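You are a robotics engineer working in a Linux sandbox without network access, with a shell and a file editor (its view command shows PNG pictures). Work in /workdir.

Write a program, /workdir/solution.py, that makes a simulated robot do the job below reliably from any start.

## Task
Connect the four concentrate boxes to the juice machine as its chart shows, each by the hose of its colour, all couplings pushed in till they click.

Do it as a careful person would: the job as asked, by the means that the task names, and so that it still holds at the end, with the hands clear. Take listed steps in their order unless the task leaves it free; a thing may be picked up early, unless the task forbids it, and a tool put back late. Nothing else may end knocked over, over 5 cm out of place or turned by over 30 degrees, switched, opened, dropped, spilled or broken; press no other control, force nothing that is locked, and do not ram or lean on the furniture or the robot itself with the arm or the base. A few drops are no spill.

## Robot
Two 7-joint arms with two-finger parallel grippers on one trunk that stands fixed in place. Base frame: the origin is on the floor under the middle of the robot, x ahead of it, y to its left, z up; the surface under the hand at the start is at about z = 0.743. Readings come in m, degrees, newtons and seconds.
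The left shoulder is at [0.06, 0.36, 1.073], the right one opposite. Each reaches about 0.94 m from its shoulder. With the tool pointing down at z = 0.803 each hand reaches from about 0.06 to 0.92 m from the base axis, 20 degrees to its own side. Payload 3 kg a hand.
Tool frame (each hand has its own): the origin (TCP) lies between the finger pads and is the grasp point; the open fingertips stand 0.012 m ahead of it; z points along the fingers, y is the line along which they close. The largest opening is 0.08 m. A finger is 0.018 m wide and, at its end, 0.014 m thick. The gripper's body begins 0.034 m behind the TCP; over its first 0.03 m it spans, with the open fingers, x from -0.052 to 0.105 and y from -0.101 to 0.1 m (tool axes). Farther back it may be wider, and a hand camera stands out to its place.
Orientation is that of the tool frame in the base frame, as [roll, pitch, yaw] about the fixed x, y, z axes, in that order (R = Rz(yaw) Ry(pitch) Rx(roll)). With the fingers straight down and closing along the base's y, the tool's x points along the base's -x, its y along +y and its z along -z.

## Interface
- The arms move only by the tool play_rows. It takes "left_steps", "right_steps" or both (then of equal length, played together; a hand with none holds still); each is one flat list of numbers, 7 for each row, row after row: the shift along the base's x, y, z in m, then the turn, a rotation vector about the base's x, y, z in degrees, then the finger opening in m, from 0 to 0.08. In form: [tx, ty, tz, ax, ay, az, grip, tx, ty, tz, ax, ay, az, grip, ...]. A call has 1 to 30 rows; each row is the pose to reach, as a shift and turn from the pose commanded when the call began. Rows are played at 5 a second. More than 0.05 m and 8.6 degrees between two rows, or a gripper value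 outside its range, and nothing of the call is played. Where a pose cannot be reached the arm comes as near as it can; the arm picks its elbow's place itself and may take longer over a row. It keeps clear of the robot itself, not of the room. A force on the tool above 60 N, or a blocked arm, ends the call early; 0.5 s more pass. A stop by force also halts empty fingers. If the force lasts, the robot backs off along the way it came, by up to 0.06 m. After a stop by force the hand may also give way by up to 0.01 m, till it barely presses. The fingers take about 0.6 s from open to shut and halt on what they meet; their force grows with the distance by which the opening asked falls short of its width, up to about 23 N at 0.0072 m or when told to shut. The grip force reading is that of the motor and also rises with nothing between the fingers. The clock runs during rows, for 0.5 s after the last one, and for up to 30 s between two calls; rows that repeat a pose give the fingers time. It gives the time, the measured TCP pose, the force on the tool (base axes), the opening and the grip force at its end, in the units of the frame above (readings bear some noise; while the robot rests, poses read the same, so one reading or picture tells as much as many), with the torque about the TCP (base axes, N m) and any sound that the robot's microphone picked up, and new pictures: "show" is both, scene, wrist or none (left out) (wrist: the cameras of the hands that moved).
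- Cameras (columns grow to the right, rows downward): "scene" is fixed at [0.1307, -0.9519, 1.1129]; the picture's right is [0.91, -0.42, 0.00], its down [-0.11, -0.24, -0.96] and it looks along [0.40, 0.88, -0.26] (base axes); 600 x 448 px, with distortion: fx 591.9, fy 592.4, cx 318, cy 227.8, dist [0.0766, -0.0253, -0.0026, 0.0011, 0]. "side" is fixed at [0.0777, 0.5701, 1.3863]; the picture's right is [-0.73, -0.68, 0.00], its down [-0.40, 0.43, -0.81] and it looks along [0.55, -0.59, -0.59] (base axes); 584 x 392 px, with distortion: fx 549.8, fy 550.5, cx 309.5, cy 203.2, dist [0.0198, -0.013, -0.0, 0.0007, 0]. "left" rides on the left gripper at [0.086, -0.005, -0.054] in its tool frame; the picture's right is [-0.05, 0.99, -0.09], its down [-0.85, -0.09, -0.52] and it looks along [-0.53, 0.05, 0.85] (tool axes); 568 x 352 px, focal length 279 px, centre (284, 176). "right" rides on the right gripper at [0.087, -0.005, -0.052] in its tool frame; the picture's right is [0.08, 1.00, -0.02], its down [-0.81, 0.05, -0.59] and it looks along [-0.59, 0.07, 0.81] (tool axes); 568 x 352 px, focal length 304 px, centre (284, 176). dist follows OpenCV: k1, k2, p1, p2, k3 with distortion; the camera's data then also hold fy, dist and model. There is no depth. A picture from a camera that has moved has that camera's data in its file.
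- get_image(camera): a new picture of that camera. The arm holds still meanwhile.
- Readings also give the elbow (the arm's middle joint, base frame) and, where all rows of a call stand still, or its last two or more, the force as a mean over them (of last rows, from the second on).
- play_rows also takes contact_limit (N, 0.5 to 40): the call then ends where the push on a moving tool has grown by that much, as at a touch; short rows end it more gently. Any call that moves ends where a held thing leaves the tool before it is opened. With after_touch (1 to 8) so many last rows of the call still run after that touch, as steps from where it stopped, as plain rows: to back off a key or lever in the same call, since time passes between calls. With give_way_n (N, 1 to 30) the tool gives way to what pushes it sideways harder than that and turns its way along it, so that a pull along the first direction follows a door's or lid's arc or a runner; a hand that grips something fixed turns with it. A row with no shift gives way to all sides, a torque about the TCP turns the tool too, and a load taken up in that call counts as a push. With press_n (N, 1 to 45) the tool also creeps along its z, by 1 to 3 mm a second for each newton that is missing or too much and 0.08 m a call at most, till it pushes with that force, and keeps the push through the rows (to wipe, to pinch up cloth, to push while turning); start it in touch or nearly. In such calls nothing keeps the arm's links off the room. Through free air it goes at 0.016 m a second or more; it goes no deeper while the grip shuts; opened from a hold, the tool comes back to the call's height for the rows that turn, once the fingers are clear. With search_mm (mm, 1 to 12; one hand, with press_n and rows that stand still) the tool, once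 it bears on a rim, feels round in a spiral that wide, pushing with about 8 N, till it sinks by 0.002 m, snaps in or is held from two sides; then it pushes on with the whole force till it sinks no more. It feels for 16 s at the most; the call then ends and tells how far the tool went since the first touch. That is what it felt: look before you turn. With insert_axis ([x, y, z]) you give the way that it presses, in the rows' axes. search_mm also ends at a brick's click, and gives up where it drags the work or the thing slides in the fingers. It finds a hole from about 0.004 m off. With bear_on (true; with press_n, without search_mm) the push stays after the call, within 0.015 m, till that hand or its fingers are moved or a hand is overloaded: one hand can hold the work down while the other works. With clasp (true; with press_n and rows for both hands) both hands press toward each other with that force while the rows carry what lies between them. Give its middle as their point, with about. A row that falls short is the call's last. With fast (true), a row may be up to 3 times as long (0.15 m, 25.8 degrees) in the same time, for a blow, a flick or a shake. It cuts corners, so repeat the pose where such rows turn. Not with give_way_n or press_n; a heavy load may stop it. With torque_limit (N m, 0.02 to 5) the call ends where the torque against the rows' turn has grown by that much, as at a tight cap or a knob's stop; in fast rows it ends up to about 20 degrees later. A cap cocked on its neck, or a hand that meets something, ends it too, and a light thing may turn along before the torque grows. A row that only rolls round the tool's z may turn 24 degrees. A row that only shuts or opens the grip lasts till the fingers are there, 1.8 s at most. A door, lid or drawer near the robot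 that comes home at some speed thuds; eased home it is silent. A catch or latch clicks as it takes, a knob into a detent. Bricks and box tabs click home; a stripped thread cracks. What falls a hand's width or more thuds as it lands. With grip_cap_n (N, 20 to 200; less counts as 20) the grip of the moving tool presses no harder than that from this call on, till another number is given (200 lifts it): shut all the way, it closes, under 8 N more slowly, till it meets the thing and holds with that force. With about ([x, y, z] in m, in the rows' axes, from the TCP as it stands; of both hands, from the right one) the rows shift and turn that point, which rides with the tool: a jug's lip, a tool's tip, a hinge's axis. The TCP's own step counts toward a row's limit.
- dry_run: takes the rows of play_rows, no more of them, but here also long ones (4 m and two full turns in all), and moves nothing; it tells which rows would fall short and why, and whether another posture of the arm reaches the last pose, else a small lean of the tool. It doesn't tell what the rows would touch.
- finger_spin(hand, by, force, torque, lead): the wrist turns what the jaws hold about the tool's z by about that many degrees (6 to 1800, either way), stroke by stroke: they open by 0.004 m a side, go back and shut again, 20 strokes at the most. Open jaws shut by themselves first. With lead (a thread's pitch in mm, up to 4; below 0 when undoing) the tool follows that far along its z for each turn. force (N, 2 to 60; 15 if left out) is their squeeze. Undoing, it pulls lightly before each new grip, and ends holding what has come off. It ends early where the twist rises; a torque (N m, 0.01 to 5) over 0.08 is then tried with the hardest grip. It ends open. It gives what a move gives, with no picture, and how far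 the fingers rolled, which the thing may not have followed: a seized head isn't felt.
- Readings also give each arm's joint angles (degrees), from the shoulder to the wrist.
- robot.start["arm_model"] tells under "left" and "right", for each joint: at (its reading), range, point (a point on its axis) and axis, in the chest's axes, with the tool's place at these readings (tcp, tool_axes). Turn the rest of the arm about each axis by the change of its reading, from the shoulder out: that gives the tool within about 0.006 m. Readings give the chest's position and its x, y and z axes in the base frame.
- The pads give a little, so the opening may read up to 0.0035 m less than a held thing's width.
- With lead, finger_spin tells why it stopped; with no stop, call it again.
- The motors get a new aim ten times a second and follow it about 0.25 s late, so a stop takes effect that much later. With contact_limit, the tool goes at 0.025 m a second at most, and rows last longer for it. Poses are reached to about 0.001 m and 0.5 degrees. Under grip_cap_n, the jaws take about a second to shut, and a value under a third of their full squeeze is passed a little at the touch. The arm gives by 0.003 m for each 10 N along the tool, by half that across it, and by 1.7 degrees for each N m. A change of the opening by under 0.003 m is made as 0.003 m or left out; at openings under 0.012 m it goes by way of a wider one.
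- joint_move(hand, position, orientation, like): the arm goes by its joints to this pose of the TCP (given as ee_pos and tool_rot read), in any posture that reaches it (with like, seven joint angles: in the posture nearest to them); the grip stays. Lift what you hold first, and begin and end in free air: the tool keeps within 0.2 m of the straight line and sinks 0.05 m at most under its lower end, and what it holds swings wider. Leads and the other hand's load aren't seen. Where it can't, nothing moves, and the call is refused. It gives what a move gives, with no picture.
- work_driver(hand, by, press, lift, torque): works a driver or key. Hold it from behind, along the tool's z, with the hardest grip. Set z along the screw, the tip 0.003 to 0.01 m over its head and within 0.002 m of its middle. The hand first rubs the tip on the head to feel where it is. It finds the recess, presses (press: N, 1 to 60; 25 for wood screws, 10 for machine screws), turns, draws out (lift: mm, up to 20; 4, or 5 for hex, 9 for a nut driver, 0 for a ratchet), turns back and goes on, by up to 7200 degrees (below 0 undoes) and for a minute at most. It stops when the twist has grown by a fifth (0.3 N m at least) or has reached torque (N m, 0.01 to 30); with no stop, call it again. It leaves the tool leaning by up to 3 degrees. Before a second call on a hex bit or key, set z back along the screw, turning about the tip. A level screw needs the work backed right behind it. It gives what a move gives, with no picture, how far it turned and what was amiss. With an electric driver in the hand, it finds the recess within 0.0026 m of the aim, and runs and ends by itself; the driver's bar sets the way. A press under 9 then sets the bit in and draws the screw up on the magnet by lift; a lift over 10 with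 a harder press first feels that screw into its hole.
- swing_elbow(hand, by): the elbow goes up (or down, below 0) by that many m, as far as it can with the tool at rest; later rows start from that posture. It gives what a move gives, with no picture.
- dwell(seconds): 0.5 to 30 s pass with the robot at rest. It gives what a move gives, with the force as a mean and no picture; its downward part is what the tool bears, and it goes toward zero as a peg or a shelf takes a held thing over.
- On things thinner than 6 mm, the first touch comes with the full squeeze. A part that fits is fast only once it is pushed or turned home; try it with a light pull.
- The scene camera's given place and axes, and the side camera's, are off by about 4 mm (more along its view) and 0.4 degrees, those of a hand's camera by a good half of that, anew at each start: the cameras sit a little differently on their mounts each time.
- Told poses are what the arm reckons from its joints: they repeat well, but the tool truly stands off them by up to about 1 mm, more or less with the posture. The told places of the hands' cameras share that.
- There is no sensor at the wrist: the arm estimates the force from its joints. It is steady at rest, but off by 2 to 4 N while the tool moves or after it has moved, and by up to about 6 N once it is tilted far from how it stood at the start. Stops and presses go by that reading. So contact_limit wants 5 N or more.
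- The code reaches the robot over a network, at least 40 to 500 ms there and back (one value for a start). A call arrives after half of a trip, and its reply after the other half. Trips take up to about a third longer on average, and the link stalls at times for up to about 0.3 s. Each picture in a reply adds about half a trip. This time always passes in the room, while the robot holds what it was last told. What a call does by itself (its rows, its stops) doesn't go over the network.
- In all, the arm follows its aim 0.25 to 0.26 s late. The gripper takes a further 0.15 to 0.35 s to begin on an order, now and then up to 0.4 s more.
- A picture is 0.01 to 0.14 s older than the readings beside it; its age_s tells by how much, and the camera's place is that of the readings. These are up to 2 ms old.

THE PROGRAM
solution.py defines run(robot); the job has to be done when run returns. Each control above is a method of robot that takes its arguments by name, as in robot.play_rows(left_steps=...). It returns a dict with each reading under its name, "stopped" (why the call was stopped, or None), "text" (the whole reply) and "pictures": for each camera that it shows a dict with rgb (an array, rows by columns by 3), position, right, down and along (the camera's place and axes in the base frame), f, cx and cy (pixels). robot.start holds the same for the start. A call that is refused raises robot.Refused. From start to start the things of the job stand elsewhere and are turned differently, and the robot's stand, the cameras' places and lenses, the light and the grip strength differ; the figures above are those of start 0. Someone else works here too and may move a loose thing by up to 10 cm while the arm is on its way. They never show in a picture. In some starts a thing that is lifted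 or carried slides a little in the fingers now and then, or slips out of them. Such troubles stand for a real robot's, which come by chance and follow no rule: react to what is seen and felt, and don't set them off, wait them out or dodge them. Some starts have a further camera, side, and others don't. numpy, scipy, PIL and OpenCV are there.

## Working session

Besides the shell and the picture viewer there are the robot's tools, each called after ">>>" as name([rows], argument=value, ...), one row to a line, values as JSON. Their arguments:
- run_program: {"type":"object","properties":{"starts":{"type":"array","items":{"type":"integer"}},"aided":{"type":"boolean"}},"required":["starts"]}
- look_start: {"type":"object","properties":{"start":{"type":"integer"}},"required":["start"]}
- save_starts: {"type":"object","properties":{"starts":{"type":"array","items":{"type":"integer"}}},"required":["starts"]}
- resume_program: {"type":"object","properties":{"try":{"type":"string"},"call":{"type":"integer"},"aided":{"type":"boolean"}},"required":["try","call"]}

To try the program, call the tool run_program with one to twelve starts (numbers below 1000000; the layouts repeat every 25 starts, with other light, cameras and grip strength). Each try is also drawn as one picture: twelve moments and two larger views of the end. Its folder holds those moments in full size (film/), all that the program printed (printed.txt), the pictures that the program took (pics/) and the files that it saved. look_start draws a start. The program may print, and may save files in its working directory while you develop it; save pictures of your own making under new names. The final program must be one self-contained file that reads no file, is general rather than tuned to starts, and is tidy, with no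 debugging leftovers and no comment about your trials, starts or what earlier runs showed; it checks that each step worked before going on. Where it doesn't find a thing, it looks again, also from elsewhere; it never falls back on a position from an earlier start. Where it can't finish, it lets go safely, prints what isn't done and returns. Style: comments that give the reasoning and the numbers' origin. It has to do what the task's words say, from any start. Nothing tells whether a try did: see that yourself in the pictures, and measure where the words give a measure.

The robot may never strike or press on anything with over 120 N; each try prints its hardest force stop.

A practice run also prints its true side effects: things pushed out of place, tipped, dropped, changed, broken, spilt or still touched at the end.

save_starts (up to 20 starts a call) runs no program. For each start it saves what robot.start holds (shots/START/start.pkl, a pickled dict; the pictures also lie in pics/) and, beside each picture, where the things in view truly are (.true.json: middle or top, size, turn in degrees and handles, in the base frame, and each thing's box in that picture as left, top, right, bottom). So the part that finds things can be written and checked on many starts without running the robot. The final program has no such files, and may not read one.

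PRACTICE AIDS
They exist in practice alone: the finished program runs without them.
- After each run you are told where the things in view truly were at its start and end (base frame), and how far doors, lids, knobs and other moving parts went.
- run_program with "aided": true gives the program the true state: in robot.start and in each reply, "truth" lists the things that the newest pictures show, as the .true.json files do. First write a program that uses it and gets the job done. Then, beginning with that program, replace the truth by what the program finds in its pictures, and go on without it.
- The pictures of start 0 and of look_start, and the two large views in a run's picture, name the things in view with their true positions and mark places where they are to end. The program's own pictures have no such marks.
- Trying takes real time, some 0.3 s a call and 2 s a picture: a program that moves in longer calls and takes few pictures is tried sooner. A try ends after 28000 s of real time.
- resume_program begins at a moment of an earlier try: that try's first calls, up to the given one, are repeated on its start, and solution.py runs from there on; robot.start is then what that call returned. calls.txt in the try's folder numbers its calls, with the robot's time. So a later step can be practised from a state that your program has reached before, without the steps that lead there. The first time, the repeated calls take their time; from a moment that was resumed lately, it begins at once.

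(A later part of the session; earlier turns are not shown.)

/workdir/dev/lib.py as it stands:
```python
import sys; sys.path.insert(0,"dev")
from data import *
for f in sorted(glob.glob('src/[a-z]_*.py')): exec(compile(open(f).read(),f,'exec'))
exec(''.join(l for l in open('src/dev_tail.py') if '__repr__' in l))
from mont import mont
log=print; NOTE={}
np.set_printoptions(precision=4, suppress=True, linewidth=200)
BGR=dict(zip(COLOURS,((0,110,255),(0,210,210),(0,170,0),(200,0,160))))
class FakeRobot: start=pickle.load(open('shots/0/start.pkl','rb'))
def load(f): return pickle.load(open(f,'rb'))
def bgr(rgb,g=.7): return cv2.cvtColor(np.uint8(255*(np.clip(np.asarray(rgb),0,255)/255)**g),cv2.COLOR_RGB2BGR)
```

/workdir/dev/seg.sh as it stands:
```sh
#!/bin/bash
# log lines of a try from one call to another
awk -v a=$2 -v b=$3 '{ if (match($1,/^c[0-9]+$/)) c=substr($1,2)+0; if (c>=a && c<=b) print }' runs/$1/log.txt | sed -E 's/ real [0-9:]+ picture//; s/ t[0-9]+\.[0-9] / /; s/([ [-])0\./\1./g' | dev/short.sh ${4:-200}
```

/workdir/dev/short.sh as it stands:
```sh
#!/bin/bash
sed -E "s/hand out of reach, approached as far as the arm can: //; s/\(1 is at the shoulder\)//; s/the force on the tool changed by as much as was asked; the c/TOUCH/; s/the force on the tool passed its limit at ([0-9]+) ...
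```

View /workdir/view/a.png

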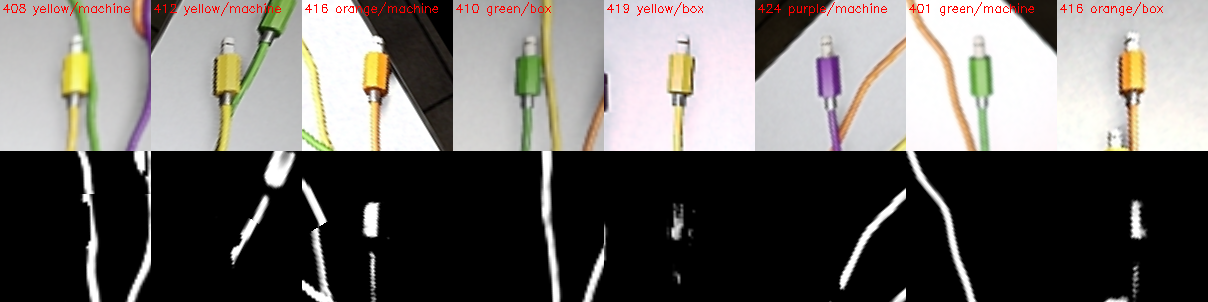

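```bash
cd /workdir && for s in 416 406; do grep -E '^(boxes|plan|machine)' runs/025_start$s/log.txt | head -27 | sed -E 's/0\.[0-9]+ h[0-9]+ //g; s/0\././g' | cut -c1-110; done; dev/seg.sh 025_start416 44 75 120 | grep ' l \[' | grep cl
```

```text
machine Frame(origin=array([ .7916, -.1199,  .751 ]), heading=np.float64(-4.5))
boxes -.020 .441 40 | .064 .254 -51 | .019 -.229 -22 | .017 -.400 -44
plan orange z8* n20 > .027 .397 22 ; orange z8* n21 > .081 .424 1
plan yellow z8* n36 > .082 -.480 -1 ; purple z8* n23 > .080 -.259 2
boxes .005 .394 16 | .065 .253 -51 | .020 -.229 -22 | .056 -.427 -28
plan orange z17 n24 > .084 .435 1 ; green z17 n12 > .044 .247 -38 ; green z17 n12 > .024 .237 -26 ; green z11*
plan yellow z8* n22 > .082 -.471 -1 ; purple z8* n22 > .078 -.257 0
boxes .083 .415 0 | .064 .254 -51 | .019 -.229 -22 | .077 -.454 -2
plan green z17 n12 > .045 .246 -37 ; green z17 n12 > .044 .232 -20 ; green z8* n16 > .065 .208 -1
plan purple z8* n23 > .080 -.259 2
boxes .084 .415 0 | .065 .247 -48 | .072 -.236 -6 | .078 -.454 -2
plan green z8* n7 > .073 .254 -52 ; green z17 n12 > .054 .245 -38 ; green z17 n12 > .050 .233 -21 ; green z8* 
boxes .083 .415 0 | .074 .251 -53 | .071 -.236 -6 | .078 -.455 -2
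plan green z17 n12 > .053 .245 -39 ; green z17 n12 > .047 .233 -22 ; green z8* n11 > .069 .222 -12 ; green z17
boxes .083 .415 0 | .073 .246 -49 | .072 -.235 -6 | .079 -.454 -2
plan green z11* n7 > .075 .254 -54 ; green z17 n12 > .056 .246 -40 ; green z17 n12 > .048 .234 -23 ; green z8*
boxes .083 .415 0 | .076 .252 -54 | .071 -.236 -6 | .078 -.454 -2
plan green z17 n12 > .055 .246 -40 ; green z17 n12 > .047 .234 -23 ; green z8* n12 > .072 .222 -11 ; green z17
boxes .083 .415 0 | .074 .246 -50 | .071 -.235 -6 | .078 -.454 -2
plan green z11* n7 > .077 .254 -55 ; green z17 n12 > .057 .246 -41 ; green z17 n12 > .048 .235 -24 ; green z8*
boxes .083 .415 0 | .077 .251 -55 | .071 -.235 -6 | .078 -.454 -2
plan green z17 n12 > .053 .248 -41 ; green z17 n12 > .046 .235 -25 ; green z8* n13 > .064 .219 -9 ; green z17 
boxes .083 .414 0 | .076 .247 -52 | .071 -.235 -6 | .078 -.454 -2
plan green z8* n7 > .079 .255 -57 ; green z17 n12 > .059 .248 -43 ; green z17 n12 > .046 .238 -27 ; green z11*
boxes .084 .415 0 | .079 .253 -57 | .071 -.236 -6 | .078 -.454 -2
plan green z17 n12 > .057 .248 -43 ; green z17 n12 > .044 .238 -27 ; green z8* n16 > .060 .215 -5 ; green z17 
boxes .083 .415 0 | .077 .247 -55 | .071 -.235 -6 | .078 -.454 -2
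machine Frame(origin=array([ .7241, -.0021,  .7465]), heading=np.float64(-1.0))
boxes .023 .479 62 | .017 .272 27 | .027 -.247 -8 | .067 -.458 -31
plan orange z17 n37 > -.041 .381 21 ; orange z17 n34 > .081 .446 2 ; green z17 n26 > .082 .313 1
plan purple z11* n16 > .080 -.266 -1 ; yellow z17 n29 > -.019 -.400 -6 ; yellow z8* n24 > .076 -.378 2
boxes .023 .473 58 | .017 .272 27 | .042 -.250 -6 | .066 -.457 -31
plan orange z8* n22 > .067 .431 34 ; orange z8* n25 > .082 .484 1 ; green z11* n25 > .082 .309 1
plan purple z8* n12 > .077 -.262 -1 ; yellow z17 n29 > -.020 -.399 -6 ; yellow z8* n27 > .077 -.459 -1
boxes .046 .456 42 | .017 .272 27 | .055 -.255 -5 | .066 -.457 -31
plan orange z8* n15 > .067 .425 27 ; orange z8* n21 > .083 .467 1 ; green z17 n26 > .082 .313 1
plan purple z8* n9 > .077 -.262 -2 ; yellow z17 n29 > -.020 -.399 -6 ; yellow z8* n27 > .077 -.459 -1
boxes .058 .437 29 | .018 .271 27 | .078 -.261 -2 | .066 -.457 -31
plan orange z8* n23 > .083 .483 0 ; green z11* n25 > .083 .309 1
plan yellow z17 n29 > -.020 -.399 -6 ; yellow z8* n27 > .077 -.459 -1
boxes .073 .473 1 | .017 .272 27 | .077 -.261 -2 | .059 -.450 -27
plan green z17 n26 > .082 .313 1
plan yellow z8* n21 > .082 -.491 -2
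boxes .073 .473 1 | .037 .287 18 | .077 -.261 -2 | .085 -.478 -4
plan green z11* n17 > .079 .307 2
boxes .073 .473 1 | .045 .291 14 | .078 -.261 -2 | .086 -.478 -4
plan green z11* n14 > .078 .305 2
boxes .073 .473 1 | -.016 .366 -1 | .056 .296 9 | .077 -.261 -2 | .085 -.478 -4
plan green z11* n10 > .077 .304 2
boxes .073 .473 1 | .072 .302 2 | .077 -.261 -2 | .085 -.478 -4
boxes .076 .474 1 | .071 .302 2 | .081 -.257 -6 | .088 -.479 -4
boxes .076 .474 1 | .057 .299 3 | .082 -.257 -6 | .088 -.479 -4
plan green z8* n9 > .080 .306 -0
boxes .076 .474 1 | .078 .302 1 | .082 -.257 -6 | .089 -.479 -4
 c55 l [-.0241 .3221 .1709] -33 8 0 F [1.3,1.6,3.1] g .004 J -3 7 49 -30 {cl11} 
 c56 l [-.0215 .2996 .173 ] -28 8 0 F [.8,5.8,-.3] g .0036 J -4 6 51 -23 {cl26} 
 c57 l [-.0412 .2791 .1719] -19 8 -0 F [1.3,3.3,1.7] g .004 J -6 6 46 -12 {cl24} 
 c59 l [-.1202 .2936 .3093] -19 -0 -0 F [1.5,-1.1,.3] g .004 J -9 3 67 -10 {cl11} 
 c73 l [-.0382 .2157 .0799] 7 42 0 F [1.1,1.8,2.4] g .0399 J -31 -19 -4 55 {cl11} 
 c74 l [-.0209 .2372 .0799] 3 42 0 F [-5.8,1.4,4.0] g .0399 J -26 -21 -6 50 {cl27} 
```

```bash
cd /workdir && dev/seg.sh 025_start406 9 62 125 | grep -E 'cl|plan' | cut -c1-125;  dev/seg.sh 025_start406 78 112 125 | grep -E ' l .*cl|plan g' | cut -c1-125
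```

```text
plan orange z17 n37 > -.041 .381 21 ; orange z17 n34 > .081 .446 2 ; green z17 n26 > .082 .313 1
plan purple z11* n16 > .080 -.266 -1 ; yellow z17 n29 > -.019 -.400 -6 ; yellow z8* n24 > .076 -.378 2
 c12 l [.0974 .566 .1781] -136 -25 0 F [.2,-.1,1.6] g .004 J -29 14 33 -155 {cl11} 
 c13 l [.094 .542 .1828] -139 -25 0 F [9.1,9.9,6.0] g .0037 J -30 15 31 -157 MISS .007 {cl28} 
 c14 l [.0946 .5389 .1829] -140 -25 0 F [.1,.2,1.7] g .004 J -30 15 31 -157 {cl15} TOUCH 
 c16 l [-.1195 .5395 .3095] -139 -0 -0 F [2.2,.4,.1] g .004 J -35 5 61 -162 {cl11} 
 c18 r [-.0871 -.2043 .1102] 10 42 0 F [2.8,.5,.8] g .04 J -26 -9 -28 23 {cl11} 
 c19 r [-.0665 -.2142 .1101] 12 42 -1 F [-14.4,1.6,4.4] g .0391 J -24 -13 -27 23 MISS .006 {cl27} 
 c20 r [-.0599 -.2158 .1112] 12 42 -0 F [-2.0,.5,3.9] g .0397 J -21 -17 -27 24 {cl15} TOUCH 
 c22 r [-.1202 -.2235 .3096] 13 -0 -0 F [.9,-1.8,-.6] g .04 J 23 -1 60 3 {cl11} 
plan orange z8* n22 > .067 .431 34 ; orange z8* n25 > .082 .484 1 ; green z11* n25 > .082 .309 1
plan purple z8* n12 > .077 -.262 -1 ; yellow z17 n29 > -.020 -.399 -6 ; yellow z8* n27 > .077 -.459 -1
 c27 l [-.0351 .5516 .0787] -50 42 0 F [-.9,-.7,.9] g .04 J 4 61 43 -123 {cl11} 
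 c28 l [-.011 .5484 .0826] -53 42 0 F [-8.8,5.6,5.5] g .0394 J 4 57 46 -120 MISS .008 {cl29} 
 c29 l [-.0055 .5443 .0821] -55 42 1 F [.7,.0,1.7] g .04 J 4 57 46 -121 {cl18} TOUCH 
 c30 l [.0192 .542 .0838] -62 42 0 F [-5.8,8.9,8.5] g .0397 J 4 50 54 -119 MISS .009 {cl28} 
 c31 l [.0238 .5378 .0831] -64 42 1 F [.2,-.7,.8] g .04 J 4 49 55 -119 {cl16} TOUCH 
 c33 l [-.1202 .5902 .3102] -64 -0 0 F [2.6,-.1,-.9] g .04 J -20 4 62 -90 {cl11} 
 c35 r [-.0788 -.2638 .0801] -24 42 0 F [2.7,-.6,1.4] g .04 J -55 -14 -14 73 {cl11} 
 c36 r [-.0573 -.269 .0802] -21 42 0 F [-18.2,5.0,4.2] g .0394 J -52 -17 -16 70 MISS .008 {cl27} 
 c37 r [-.0509 -.2723 .081 ] -21 42 0 F [3.4,-.3,.8] g .04 J -52 -17 -16 69 {cl11} TOUCH 
 c39 r [-.1199 -.257 .3102] -21 -0 0 F [.9,-.5,-2.0] g .04 J -4 0 59 32 {cl11} 
plan orange z8* n15 > .067 .425 27 ; orange z8* n21 > .083 .467 1 ; green z17 n26 > .082 .313 1
plan purple z8* n9 > .077 -.262 -2 ; yellow z17 n29 > -.020 -.399 -6 ; yellow z8* n27 > .077 -.459 -1
 c44 l [.0114 .5483 .0784] -67 42 0 F [1.7,-.3,.9] g .04 J 4 47 57 -121 {cl11} 
 c45 l [.0321 .5367 .0816] -69 42 0 F [-3.2,5.7,3.6] g .0397 J 4 45 60 -119 MISS .007 {cl28} 
 c46 l [.0548 .5203 .0831] -78 42 0 F [-8.5,10.9,7.2] g .0387 J 5 39 69 -119 {cl23} 
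 c47 l [.0553 .5206 .0831] -78 42 1 F [-13.4,12.9,8.2] g .0381 J 5 39 69 -119 MISS .006 {cl23} 
 c48 l [.0561 .5216 .0826] -78 42 1 F [.5,-.3,.2] g .04 J 5 39 69 -119 {cl10} TOUCH 
 c50 l [-.1204 .5785 .3103] -78 -0 0 F [.7,-1.7,-.7] g .04 J -19 3 61 -103 {cl11} 
 c52 r [-.0663 -.2703 .0799] -23 42 0 F [2.9,.5,.0] g .04 J -53 -14 -15 71 {cl11} 
 c53 r [-.0419 -.2765 .081 ] -20 42 0 F [-10.8,1.7,4.2] g .0397 J -50 -18 -16 67 MISS .006 {cl27} 
 c54 r [-.0282 -.2843 .0813] -20 42 -0 F [-13.3,1.9,6.4] g .0394 J -49 -18 -15 67 {cl18} 
 c56 r [-.1201 -.2728 .3096] -21 0 0 F [1.8,-.5,.1] g .04 J 0 0 58 31 {cl11} 
plan orange z8* n23 > .083 .483 0 ; green z11* n25 > .083 .309 1
plan yellow z17 n29 > -.020 -.399 -6 ; yellow z8* n27 > .077 -.459 -1
 c61 l [-.0592 .3912 .0789] -6 42 -0 F [.3,-1.1,3.3] g .04 J 22 0 -28 -21 {cl11} 
 c62 l [-.0498 .4024 .0795] -7 42 0 F [-.4,-1.3,3.9] g .04 J 23 -2 -26 -21 {cl27} TOUCH 
plan green z17 n26 > .082 .313 1
 c84 l [-.0912 .2441 .1727] 9 8 -0 F [2.7,.0,1.8] g .004 J -2 -3 32 22 {cl11} 
 c85 l [-.0746 .2565 .1722] 8 8 0 F [-4.2,.2,3.3] g .004 J -2 -3 33 19 {cl27} TOUCH 
 c86 l [-.0712 .2586 .1713] 6 8 -0 F [-.1,-1.0,-.3] g .004 J -1 -2 32 17 {cl25} TOUCH 
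 c87 l [-.0625 .2664 .1731] 4 8 0 F [1.8,1.4,1.4] g .004 J -1 -2 34 14 {cl29} TOUCH 
 c88 l [-.0607 .2708 .1723] 3 8 -0 F [-1.9,-.3,3.9] g .004 J -1 -1 34 12 {cl27} TOUCH 
 c89 l [-.0581 .2704 .1711] 2 8 -0 F [1.0,-1.0,.4] g .004 J -1 -1 33 11 {cl26} TOUCH 
 c91 l [-.1198 .2627 .3096] 2 0 0 F [1.8,-.1,-.5] g .004 J 0 0 59 11 {cl11} 
plan green z11* n17 > .079 .307 2
 c105 l [-.0781 .2584 .1104] 0 42 0 F [.6,-.8,2.2] g .0397 J -35 -15 -27 35 {cl11} 
 c106 l [-.0625 .2747 .1108] -3 42 0 F [-15.0,-2.5,8.6] g .0391 J -34 -23 -29 37 MISS .006 {cl28} 
 c107 l [-.0602 .274 .1101] -4 42 0 F [.5,-1.6,2.1] g .0397 J -33 -25 -29 37 {cl13} TOUCH 
 c109 l [-.1211 .2729 .3091] -4 -0 -0 F [2.1,.9,1.6] g .0397 J 31 -1 59 4 {cl11} 
plan green z11* n14 > .078 .305 2
```

```bash
cd /workdir && dev/seg.sh 025_start406 332 342 150 | cut -c1-150; dev/seg.sh 025_start406 400 412 150 | cut -c1-150; S=.0031 python dev/top.py 025_start406 4 15 3
```

```text
 c332 l [-.0727 .2964 .0556] 2 30 0 F [.3,-.9,1.1] g .0174 J -4 12 -15 0 {cl11} 
 c333 l [-.0532 .2978 .0556] 2 30 0 F [6.7,.3,.2] g .0174 J -5 12 -13 0 {cl7} TOUCH 
 c334 l [-.047 .2912 .0582] 3 29 -1 F [-5.3,7.2,-4.7] g .0174 J -6 12 -9 0 {pr18,se6} ['went: [.004,-.0063,.0027]']
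 depth [ .0107 -.006 .0017] False slack .0093
 c335 l [-.0451 .2955 .058 ] 3 29 -6 F [-4.5,2.9,-7.1] g .0174 J 7 5 -12 -1 {pr18,se6} ['went: [.002,.0045,-.0002]']
 depth [ .0128 -.0017 .0015] False slack .0093
 c336 p067_left
 c337 l [-.0677 .2945 .0628] 3 31 -6 F [12.5,.6,-3.5] g .017 J 7 5 -16 -1 MISS .009 
plug green/box NONE
 c338 l [-.0706 .2938 .0632] 3 28 -5 F [-1.2,1.0,-1.1] g .017 J 6 6 -12 -1 {cl11} TOUCH 
 c339 l [-.0702 .2938 .0582] 3 28 -5 F [-2.2,.9,2.8] g .017 J 6 6 -13 -1 {cl11} TOUCH 
 c340 l [-.0702 .2938 .0583] 3 28 -5 F [2.2,.0,2.0] g .0338 J 6 6 -13 -1 
 c341 l [-.1197 .2928 .3094] 2 0 -0 F [1.8,.4,-.5] g .0338 J -4 0 59 8 {cl11} 
 c342 l [-.2617 .2746 .4747] 0 17 0 F [.2,-1.1,-.1] g .08 J -1 -5 64 14 
 c342 r [-.2624 -.2641 .4747] 0 17 -0 F [1.1,-1.3,.8] g .08 J -1 -6 64 19 
 c400 r [-.056 -.4706 .0712] -4 30 -0 F [2.4,.0,1.5] g .0183 J 21 43 -13 -50 {cl11} 
 c401 r [-.0551 -.4697 .0575] -4 30 -0 F [2.4,-1.7,1.6] g .0183 J 21 42 -14 -50 {cl11} 
 c402 r [-.0336 -.4707 .0564] -4 30 -0 F [1.5,-.4,2.5] g .0183 J 15 44 -11 -49 {cl7} TOUCH 
 c403 r [-.0227 -.4767 .0645] -5 28 0 F [-21.7,-.8,1.9] g .018 J 7 43 -5 -44 MISS .015 {pr30,gw2} 
 depth [ .0176 -.0047 .008 ] False slack -.0102
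 c404 r [-.0054 -.4883 .0655] -2 37 1 F [-1.6,-1.2,5.5] g .0177 J 28 31 -17 -49 {pr42,gw2} OVER67 
 depth [ .0357 -.0151 .009 ] False slack -.0102
 c405 p084_right
NOTE regrip
 c406 r [-.0054 -.4884 .0655] -2 37 1 F [1.9,-1.5,2.5] g .0177 J 28 31 -17 -49 
 c407 r [-.006 -.4885 .0667] -2 37 1 F [.9,-1.2,1.4] g .0257 J 28 31 -17 -49 
 c408 r [-.0491 -.4702 .0563] -4 30 0 F [3.2,-.8,1.4] g .0257 J 19 39 -13 -46 
 c409 r [-.0487 -.4694 .0556] -4 30 0 F [2.2,-.4,2.0] g .0 J 19 39 -13 -46 
 c410 r [-.0488 -.4697 .0565] -4 30 0 F [2.9,-1.1,1.7] g .0 J 19 40 -13 -46 
 c411 r [-.0487 -.4699 .0565] -4 30 0 F [3.3,-1.0,1.8] g .026 J 19 39 -13 -46 
 c412 r [-.0378 -.4706 .0563] -4 30 -0 F [.9,-1.1,1.9] g .026 J 16 40 -12 -46 
```

View /workdir/view/a.png

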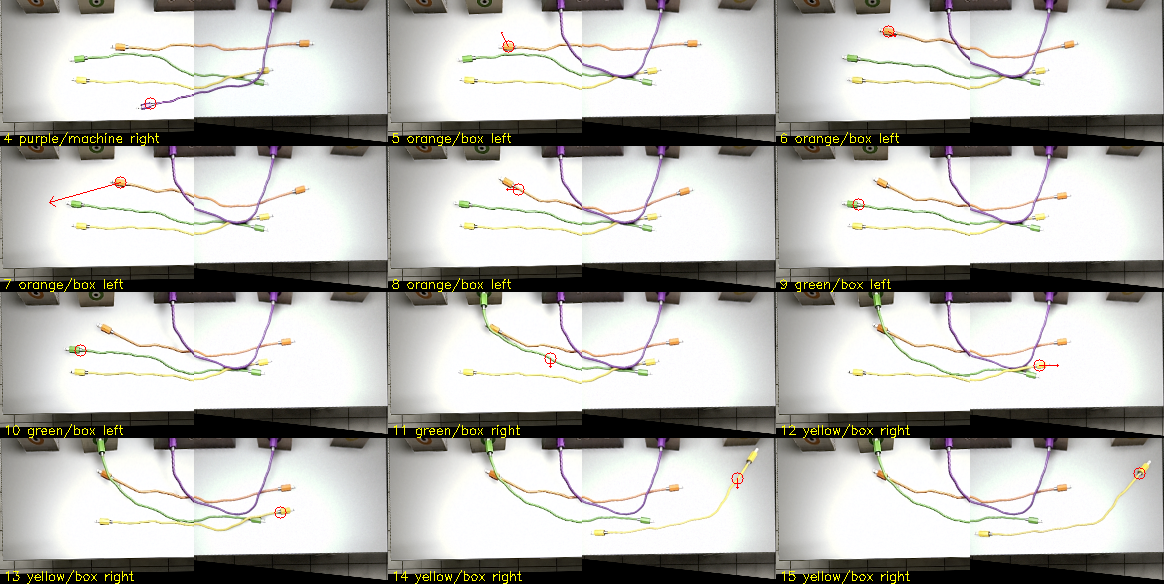

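```bash
cd /workdir && wc -l src/*.py && cat src/a_head.py src/b_see.py
```

```text
  113 src/a_head.py
  269 src/b_see.py
  174 src/c_move.py
  204 src/d_push.py
   32 src/dev_tail.py
  266 src/e_bench.py
  126 src/f_grip.py
  226 src/g_job.py
 1410 total
"""Connect four concentrate boxes to the juice machine, each by the hose of its colour."""
import contextlib
import itertools
from dataclasses import dataclass

import cv2
import numpy as np
from scipy import ndimage
from scipy.spatial.transform import Rotation

UP = np.array([0.0, 0.0, 1.0])
HANDS = {"left": 1, "right": -1}  # the sign of y on each hand's side
COLOURS = ("orange", "yellow", "green", "purple")  # by rising hue

# Sizes of the parts in m, by triangulation from the hand cameras and by touch.
BOX_DEPTH, BOX_WIDTH, BOX_HEIGHT = 0.16, 0.105, 0.188
HOLE_HEIGHT = 0.05  # of ports and box sockets alike
HEX_LENGTH, HEX_WIDTH, NIPPLE_LENGTH = 0.030, 0.018, 0.016
HOSE_LENGTH, HOSE_WIDTH = 0.52, 0.007

# Once the machine is found, everything is reckoned in its frame: the origin lies on the table
# under the middle of the port block's face, x leads into the machine and y to the left.
PORT_Y = (0.087, 0.029, -0.029, -0.087)  # ports 1 to 4
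ROW_Z = (0.325, 0.271, 0.217, 0.163)  # chart rows 1 to 4
CHART_X = 0.049
RAIL_X, RAIL_END_Y = 0.162, 0.46  # the fixed rail behind the boxes
FOOT_X, FOOT_END_Y = 0.141, 0.178  # the machine's bolted feet stand out in front of it
EDGE_X, EDGE_Y = -0.333, 0.6  # the table's front and side edges
# Outlines on the table are rectangles: x, y, heading, half length, half width.
CABINET = np.array([0.249, 0, 0, 0.2, 0.154])
PORT_BLOCK = np.array([0.025, 0, 0, 0.025, 0.124])


# ---------------------------------------------------------------------------------- geometry

def direction(heading):
    """The level unit vector at a heading in degrees, or at each of many."""
    angle = np.radians(heading)
    return np.stack([np.cos(angle), np.sin(angle), np.zeros_like(angle)], -1)


def heading_of(vector):
    return np.degrees(np.arctan2(vector[..., 1], vector[..., 0]))


def wrap(angle, period=360):
    return (angle + period / 2) % period - period / 2


def steps(low, high, step):
    """From low to high, both included."""
    return np.arange(low, high + step / 2, step)


def ramp(value, low, high):
    return np.clip((value - low) / (high - low), 0, 1)


@dataclass
class Frame:
    """An upright frame: a place and a heading in degrees."""
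    origin: np.ndarray
    heading: float = 0.0

    @property
    def axes(self):
        return np.array([direction(self.heading), direction(self.heading + 90), UP])

    def world(self, points):
        return self.origin + np.asarray(points) @ self.axes

    def local(self, points):
        return (np.asarray(points) - self.origin) @ self.axes.T


def grid(x, y, z):
    """All points with these coordinates; two ranges and one number make a plane."""
    return np.squeeze(np.stack(np.meshgrid(x, y, z, indexing="ij"), -1))


def overhang(places, margin=0.0):
    """How far places lie beyond the table's edges, or a margin inside them."""
    beyond = np.maximum(EDGE_X - places[..., 0], np.abs(places[..., 1]) - EDGE_Y)
    return np.maximum(0, beyond + margin)


def rectangle(place, heading, back, front, half_width):
    """The outline that reaches from back to front of a place along a heading; also for arrays."""
    middle = place[..., :2] + direction(heading)[..., :2] * (front + back) / 2
    parts = (middle[..., 0], middle[..., 1], heading, (front - back) / 2, half_width)
    return np.stack(np.broadcast_arrays(*parts), -1)


def box_outline(place, heading):
    return rectangle(place, heading, -BOX_DEPTH / 2, BOX_DEPTH / 2, BOX_WIDTH / 2)


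def gap(outlines, obstacles):
    """The gap from each outline to the nearest obstacle, along the best separating axis; below 0
    where they overlap."""
    def beyond_sides(one, other):
        x, y, heading, length, width = np.moveaxis(one, -1, 0)
        dx, dy = other[..., 0] - x, other[..., 1] - y
        own, turn = np.radians(heading), np.radians(other[..., 2] - heading)
        cos, sin = np.abs(np.cos(turn)), np.abs(np.sin(turn))
        return np.maximum(
            np.abs(dx * np.cos(own) + dy * np.sin(own)) - length - other[..., 3] * cos - other[..., 4] * sin,
            np.abs(dy * np.cos(own) - dx * np.sin(own)) - width - other[..., 3] * sin - other[..., 4] * cos)

    return np.min([np.maximum(beyond_sides(outlines, obstacle), beyond_sides(obstacle, outlines))
                   for obstacle in obstacles], 0)


# ------------------------------------------------------------------------------------ seeing

class View:
    """A hand camera's picture that can be read at points given in a frame."""

    def __init__(self, picture, frame, cast=1.0, offset=0.0):
        self.axes = np.array([picture["right"], picture["down"], picture["along"]]) @ frame.axes.T
        self.position = frame.local(picture["position"]) - offset * self.axes[0]
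        # The told centre counts from the picture's corner, indices from the first pixel's middle.
        self.focal, self.centre = picture["f"], np.array([picture["cx"], picture["cy"]]) - 0.5
        rgb = np.asarray(picture["rgb"], np.float32)
        # The colour cast is divided out, less so near 255, where clipping has already removed it.
        self.rgb = np.float32(rgb / (cast + (1 - cast) * (rgb / 255) ** 12))
        self.layers = colour_layers(self.rgb)

    def pixels(self, points):
        seen = (np.asarray(points) - self.position) @ self.axes.T
        return seen[..., :2] / np.maximum(seen[..., 2:], 1e-3) * self.focal + self.centre

    def read(self, points, image=None):
        """The picture, or a layer of its size, at a grid of points; 0 where out of view."""
        at = np.float32(self.pixels(points))
        return cv2.remap(self.rgb if image is None else image, at, None, cv2.INTER_LINEAR)

    def distance(self, points):
        """How far points are; 10 m more outside the picture or in its last quarter, where the
        fingers are."""
        share = self.pixels(points) / self.rgb.shape[1::-1]
        hidden = ((share < 0) | (share > [1, 0.75])).any(-1)
        return np.linalg.norm(points - self.position, axis=-1) + 10 * hidden

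    def blank(self, corners):
        """Take a convex thing out of the colour layers."""
        pixels = np.clip(self.pixels(corners.reshape(-1, 3)), -20000, 20000)
        for layer in self.layers.values():
            cv2.fillConvexPoly(layer, cv2.convexHull(np.int32(pixels)), 0)


def nearest_view(views, point):
    return min(views, key=lambda view: np.linalg.norm(view.position - point))


def paint_at(views, colours, points):
    """How clearly a grid of points has one of these colours, each in the nearest view of it."""
    nearest = np.argmin([view.distance(points) for view in views], 0)
    return np.choose(nearest, [view.read(points, sum(view.layers[name] for name in colours)) for view in views])


def colour_layers(rgb):
    """For each colour, from 0 to 1, how clearly each pixel has it."""
    hue, saturation, value = cv2.split(cv2.cvtColor(rgb, cv2.COLOR_RGB2HSV))
    vivid = ramp(saturation, 0.08, 0.33) * ramp(saturation * value, 15, 40)
    # Floor tiles and bare cardboard are faintly warm, so warm colours have to be stronger.
    warm = ramp(saturation, 0.12, 0.42) * ramp(saturation * value, 35, 65) * (hue > 10) * (hue < 75)
    # Bright light shifts orange toward yellow, so the border between them rises with it.
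    yellow = ramp(hue - 8.5 * ramp(value, 120, 220), 33, 39)
    layers = (warm * (1 - yellow), warm * yellow,
              vivid * (hue >= 75) * (hue < 150), vivid * (hue > 250) * (hue < 320))
    return dict(zip(COLOURS, np.float32(layers)))


def colour_cast(view):
    """A camera's colour cast, from the grey steel of the table."""
    table = view.read(grid(steps(-0.32, -0.08, 0.004), steps(-0.55, 0.55, 0.004), 0))
    high, low = table.max(2), table.min(2)
    grey = table[(low > 0.6 * high) & (high > 60) & (high < 235)]
    return np.median(grey / grey.mean(1, keepdims=True), 0) if len(grey) else 1.0


def main_hue(rgb):
    """The hue of a patch's paint; lettering covers less than half of it."""
    hue, saturation, value = cv2.split(cv2.cvtColor(rgb, cv2.COLOR_RGB2HSV))
    purity = saturation * value / (value + 40)
    return np.median(hue[purity >= np.median(purity)])


def by_hue(hues):
    """Which of four hues is each colour's, by their order; None unless they are four distinct ones."""
    if len(hues) != len(COLOURS) or np.diff(np.sort(hues)).min() < 8:
        return None
    return dict(zip(COLOURS, np.argsort(hues)))


def match(image, template, mask=None):
    """Normalised correlation of a template at each place where it lies wholly in the image."""
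    mask = None if mask is None else np.uint8(mask)
    score = cv2.matchTemplate(image, np.float32(template), cv2.TM_CCOEFF_NORMED, mask=mask)
    return np.where(np.abs(score) <= 1, score, 0)


def cover(image, template):
    """The image's mean under a template, at the same places as match."""
    return cv2.matchTemplate(image, np.float32(template / template.sum()), cv2.TM_CCORR)


def peaks(score, cells_apart, least):
    return np.argwhere((score == ndimage.maximum_filter(score, int(cells_apart))) & (score > least))


def distinct(fits, apart):
    """Of (score, frame) pairs, best first, those that don't lie near a better one."""
    kept = []
    for score, frame in sorted(fits, key=lambda fit: -fit[0]):
        if all(np.linalg.norm(frame.origin - other.origin) > apart for _, other in kept):
            kept.append((score, frame))
    return kept


def best_of(fits):
    """The frame of the best of some (score, frame) pairs; None if there are none."""
    return max(fits, key=lambda fit: fit[0], default=(0, None))[1]


def padded(offsets, span):
    """The range that a template of this span covers when shifted by each of the offsets."""
    return offsets[0] + span[0] + (span[1] - span[0]) * np.arange(len(offsets) + len(span) - 1)


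def camera_offset(view, pose):
    """How far too much to the right a camera's place is told: as far as its own black fingertips,
    wide open with their middles 45.5 mm from the TCP, seem to be off."""
    step = 0.00025
    y, shifts = steps(-0.063, 0.063, step), steps(-0.007, 0.007, step)
    tips = grid(0.009, padded(shifts, y), steps(0, 0.008, step))
    rgb = view.read(pose.at + tips @ pose.rotation.as_matrix().T)
    brightness = np.log(rgb.max(2) + 5).mean(1, keepdims=True)
    off_finger = np.abs(np.abs(y[:, None]) - 0.0455)
    score = match(brightness, ramp(off_finger, 0.004, 0.006), off_finger < 0.009)
    log('offset', shifts[score.argmax()], score.max())  #dev
    return shifts[score.argmax()] if score.max() > 0.45 else 0.0


def fit_chart(views, guess, turns, xs, y_reach, z_reach, step):
    """Machine frames near a guess in which the chart's pattern of ink fits, with their scores."""
    y, z = steps(-0.14, 0.14, step), steps(0.133, 0.359, step)
    Y, Z = np.meshgrid(y, z, indexing="ij")
    off_row = np.min([np.abs(Z - row) for row in ROW_Z], 0)
    off_number, off_label = np.abs(Y - 0.1105), np.abs(Y + 0.056)
    ink = (off_row < 0.0225) & ((off_number < 0.0215) | (off_label < 0.078))
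    ink |= (off_row < 0.005) & (np.abs(Y) < 0.13) | (Z > 0.356)  # joining lines, heading
    lettering = (off_row < 0.019) & ((off_number < 0.015) | (off_label < 0.052))
    ys, zs = steps(-y_reach, y_reach, step), steps(-z_reach, z_reach, step)
    paleness = [view.rgb.min(2) for view in views]  # every ink is dark in some channel
    for turn, x in itertools.product(turns, xs):
        frame = Frame(guess.origin, guess.heading + turn)
        plane = frame.world(grid(CHART_X + x, padded(ys, y), padded(zs, z)))
        score = np.mean([match(view.read(plane, pale), ~ink, ~lettering)
                         for view, pale in zip(views, paleness)], 0)
        for i, j in peaks(score, 0.05 / step, 0.45):
            yield score[i, j], Frame(frame.world([x, ys[i], zs[j]]), frame.heading)


def find_machine(views):
    """The machine's frame, or None if its chart isn't seen."""
    ahead = Frame(np.array([0.78, 0.0, 0.743]))  # within reach, at the told height of the table
    rough = best_of(fit_chart(views, ahead, steps(-30, 30, 6), steps(-0.24, 0.24, 0.012), 0.6, 0.03, 0.005))
    if rough is None:
        return None
    fine = fit_chart(views, rough, steps(-5, 5, 0.5), steps(-0.012, 0.012, 0.002), 0.012, 0.009, 0.0015)
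    return best_of(fit for fit in fine if fit[0] > 0.6)


def read_chart(views):
    """The index of the port for each colour, or None if the labels aren't clear."""
    labels = [grid(CHART_X, steps(-0.13, 0.018, 0.002), z + steps(-0.019, 0.019, 0.002)) for z in ROW_Z]
    return by_hue([main_hue(np.vstack([view.read(label) for view in views])) for label in labels])


def fit_boxes(view, guess, turns, reach, step):
    """Frames near a guess in which a box's top, coloured with a white tape along it, fits."""
    x, y = steps(-0.088, 0.088, step), steps(-0.06, 0.06, step)
    X, Y = np.meshgrid(x, y, indexing="ij")
    top, middle = (np.abs(X) < BOX_DEPTH / 2) & (np.abs(Y) < BOX_WIDTH / 2), np.abs(Y) < 0.021
    shifts = steps(-reach, reach, step)
    # The light comes from above, so a top is paler than the sides, but much brighter.
    value, paleness = view.rgb.max(2), view.rgb.min(2)
    paint = ramp(value - paleness, 10, 45) * value
    for turn in turns:
        frame = Frame(guess.origin, guess.heading + turn)
        plane = frame.world(grid(padded(shifts, x), padded(shifts, y), BOX_HEIGHT))
        painted, pale = view.read(plane, paint), view.read(plane, paleness)
        score = (match(painted, top & ~middle) + match(pale, top & middle, top | middle)) / 2
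        score *= ramp(cover(painted, top & ~middle), 0, 80)
        for i, j in peaks(score, 0.1 / step, 0.45):
            yield score[i, j], Frame(frame.world([shifts[i], shifts[j], 0]), frame.heading)


def box_hue(view, box):
    """A number that orders boxes as their colours. Glare blurs the tops' orange and yellow, which
    the sides keep apart at 24 and 44 degrees; other hues there may be reflections."""
    x, y, _ = box.local(view.position)
    across, band = steps(-0.045, 0.045, 0.003), steps(0.115, 0.175, 0.003)
    side = (grid(np.sign(x) * BOX_DEPTH / 2, across, band) if abs(x) > abs(y)
            else grid(across, np.sign(y) * BOX_WIDTH / 2, band))
    top = grid(across, [-0.045, -0.037, -0.03, 0.03, 0.037, 0.045], BOX_HEIGHT)
    top_hue, side_hue = (main_hue(view.read(box.world(patch))) for patch in (top, side))
    return max(top_hue, 60) + min(side_hue, 45)


def find_boxes(views):
    """By colour, the frame under each box's middle, with x from its socket to its back; None
    unless all four are seen."""
    rough = [fit for view in views
             for fit in fit_boxes(view, Frame(np.zeros(3)), steps(-90, 80, 10), 0.7, 0.008)]
    fine = [fit for _, guess in distinct(rough, 0.1)[:6]
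            for fit in fit_boxes(nearest_view(views, guess.origin), guess, steps(-10, 10, 1), 0.018, 0.001)]
    # A box's ends look alike from above; the socket is in the one toward the table's front.
    boxes = [Frame(box.origin, wrap(box.heading, 180)) for score, box in distinct(fine, 0.1)[:4] if score > 0.6]
    order = by_hue([box_hue(nearest_view(views, box.origin), box) for box in boxes])
    log('boxes', ' | '.join('%.2f h%.0f %.3f %.3f %.0f' % (s, box_hue(nearest_view(views, b.origin), b), *b.origin[:2], wrap(b.heading, 180)) for s, b in sorted(distinct(fine, .1), key=lambda f: -f[1].origin[1])))  #dev
    return order and {colour: boxes[index] for colour, index in order.items()}


def fit_couplings(view, colour, middle, headings, x_reach, y_reach, step):
    """Frames in a level area in which a coupling of a colour fits, with their scores. A
    coupling's frame lies in the middle of its hexagon and heads for the nipple."""
    span = steps(-0.042, 0.042, step)
    xs, ys = steps(-x_reach, x_reach, step), steps(-y_reach, y_reach, step)
    image = view.read(middle + grid(padded(xs, span), padded(ys, span), 0), view.layers[colour])
    scores = []
    for heading in headings:
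        X, Y, _ = np.moveaxis(Frame(np.zeros(3), heading).local(grid(span, span, 0)), -1, 0)
        hexagon = ramp(HEX_LENGTH / 2 - np.abs(X), -step, step) * ramp(0.0102 - np.abs(Y), -step, step)
        # Behind the hexagon come 10 mm of bare ferrule, then the hose; the nipple is white.
        hose = (X < -0.025) * ramp(HOSE_WIDTH / 2 - np.abs(Y), -0.002, 0.002)
        near = (X > -0.04) & (X < 0.034) & (np.abs(Y) < np.where(np.abs(X) < 0.024, 0.017, 0.008))
        near &= (np.abs(X) > 0.015) | (np.abs(Y) > 0.004)  # the upper flat may glare white
        scores.append(match(image, hexagon + hose, near) * ramp(cover(image, hexagon * near), 0.1, 0.3))
    best, which = np.max(scores, 0), np.argmax(scores, 0)
    for i, j in peaks(best, 0.03 / step, 0.62):
        yield best[i, j], Frame(middle + [xs[i], ys[j], 0], headings[which[i, j]])


def find_socket(view, guess):
    """The socket near a guess, a pale ring of 23 mm round a dark hole, or None."""
    step = 0.0005
    span, ys, zs = (steps(-reach, reach, step) for reach in (0.014, 0.02, 0.012))
    radius = np.hypot(*np.meshgrid(span, span))
    ring = ramp(radius, 0.004, 0.006) * ramp(radius, 0.0125, 0.0105)
    face = view.read(guess.world(grid(0, padded(ys, span), padded(zs, span))), view.rgb.min(2))
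    score = match(face, ring, radius < 0.014)
    log('socket %.2f' % score.max(), [(round(ys[i], 4), round(zs[j], 4)) for i, j in np.argwhere(score == score.max())])  #dev
    return best_of((score[i, j], Frame(guess.world([0, ys[i], 0]), guess.heading))
                   for i, j in peaks(score, len(ys), 0.55))


def filling(views, colour, hole):
    """How clearly a coupling of a colour stands out of a hole. Only the rear of its hexagon
    counts, since a socket has a halo of the same colour."""
    rear = hole.world(grid(steps(-0.028, -0.02, 0.002), steps(-0.024, 0.024, 0.002), 0))
    return cover(paint_at(views, [colour], rear), np.ones((5, 7))).max()


def trace_hose(views, colour, coupling):
    """Points 1 cm apart from a coupling's middle along its hose, while that is seen on the table."""
    points = list(coupling.world(grid(-steps(0, 0.03, 0.01), 0, 0)))
    heading, unseen = coupling.heading + 180, 0
    turns, ahead = steps(-45, 45, 3), steps(0.006, 0.03, 0.003)
    # Other hoses hide a few cm of it at most.
    while len(points) < 100 * HOSE_LENGTH and unseen < 5 and not overhang(points[-1]):
        rays = points[-1] + direction(heading + turns)[:, None] * ahead[:, None]
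        support = np.average(paint_at(views, [colour], rays), 1, 1 / ahead) - np.abs(turns) / 300
        unseen = 0 if support.max() > 0.2 else unseen + 1
        heading += 0 if unseen else turns[support.argmax()]
        sag = min(0.003, points[-1][2] - HEX_WIDTH / 2)  # from a hole down to the table
        points.append(points[-1] + 0.01 * direction(heading) - sag * UP)
    return np.array(points[:len(points) - unseen])
```

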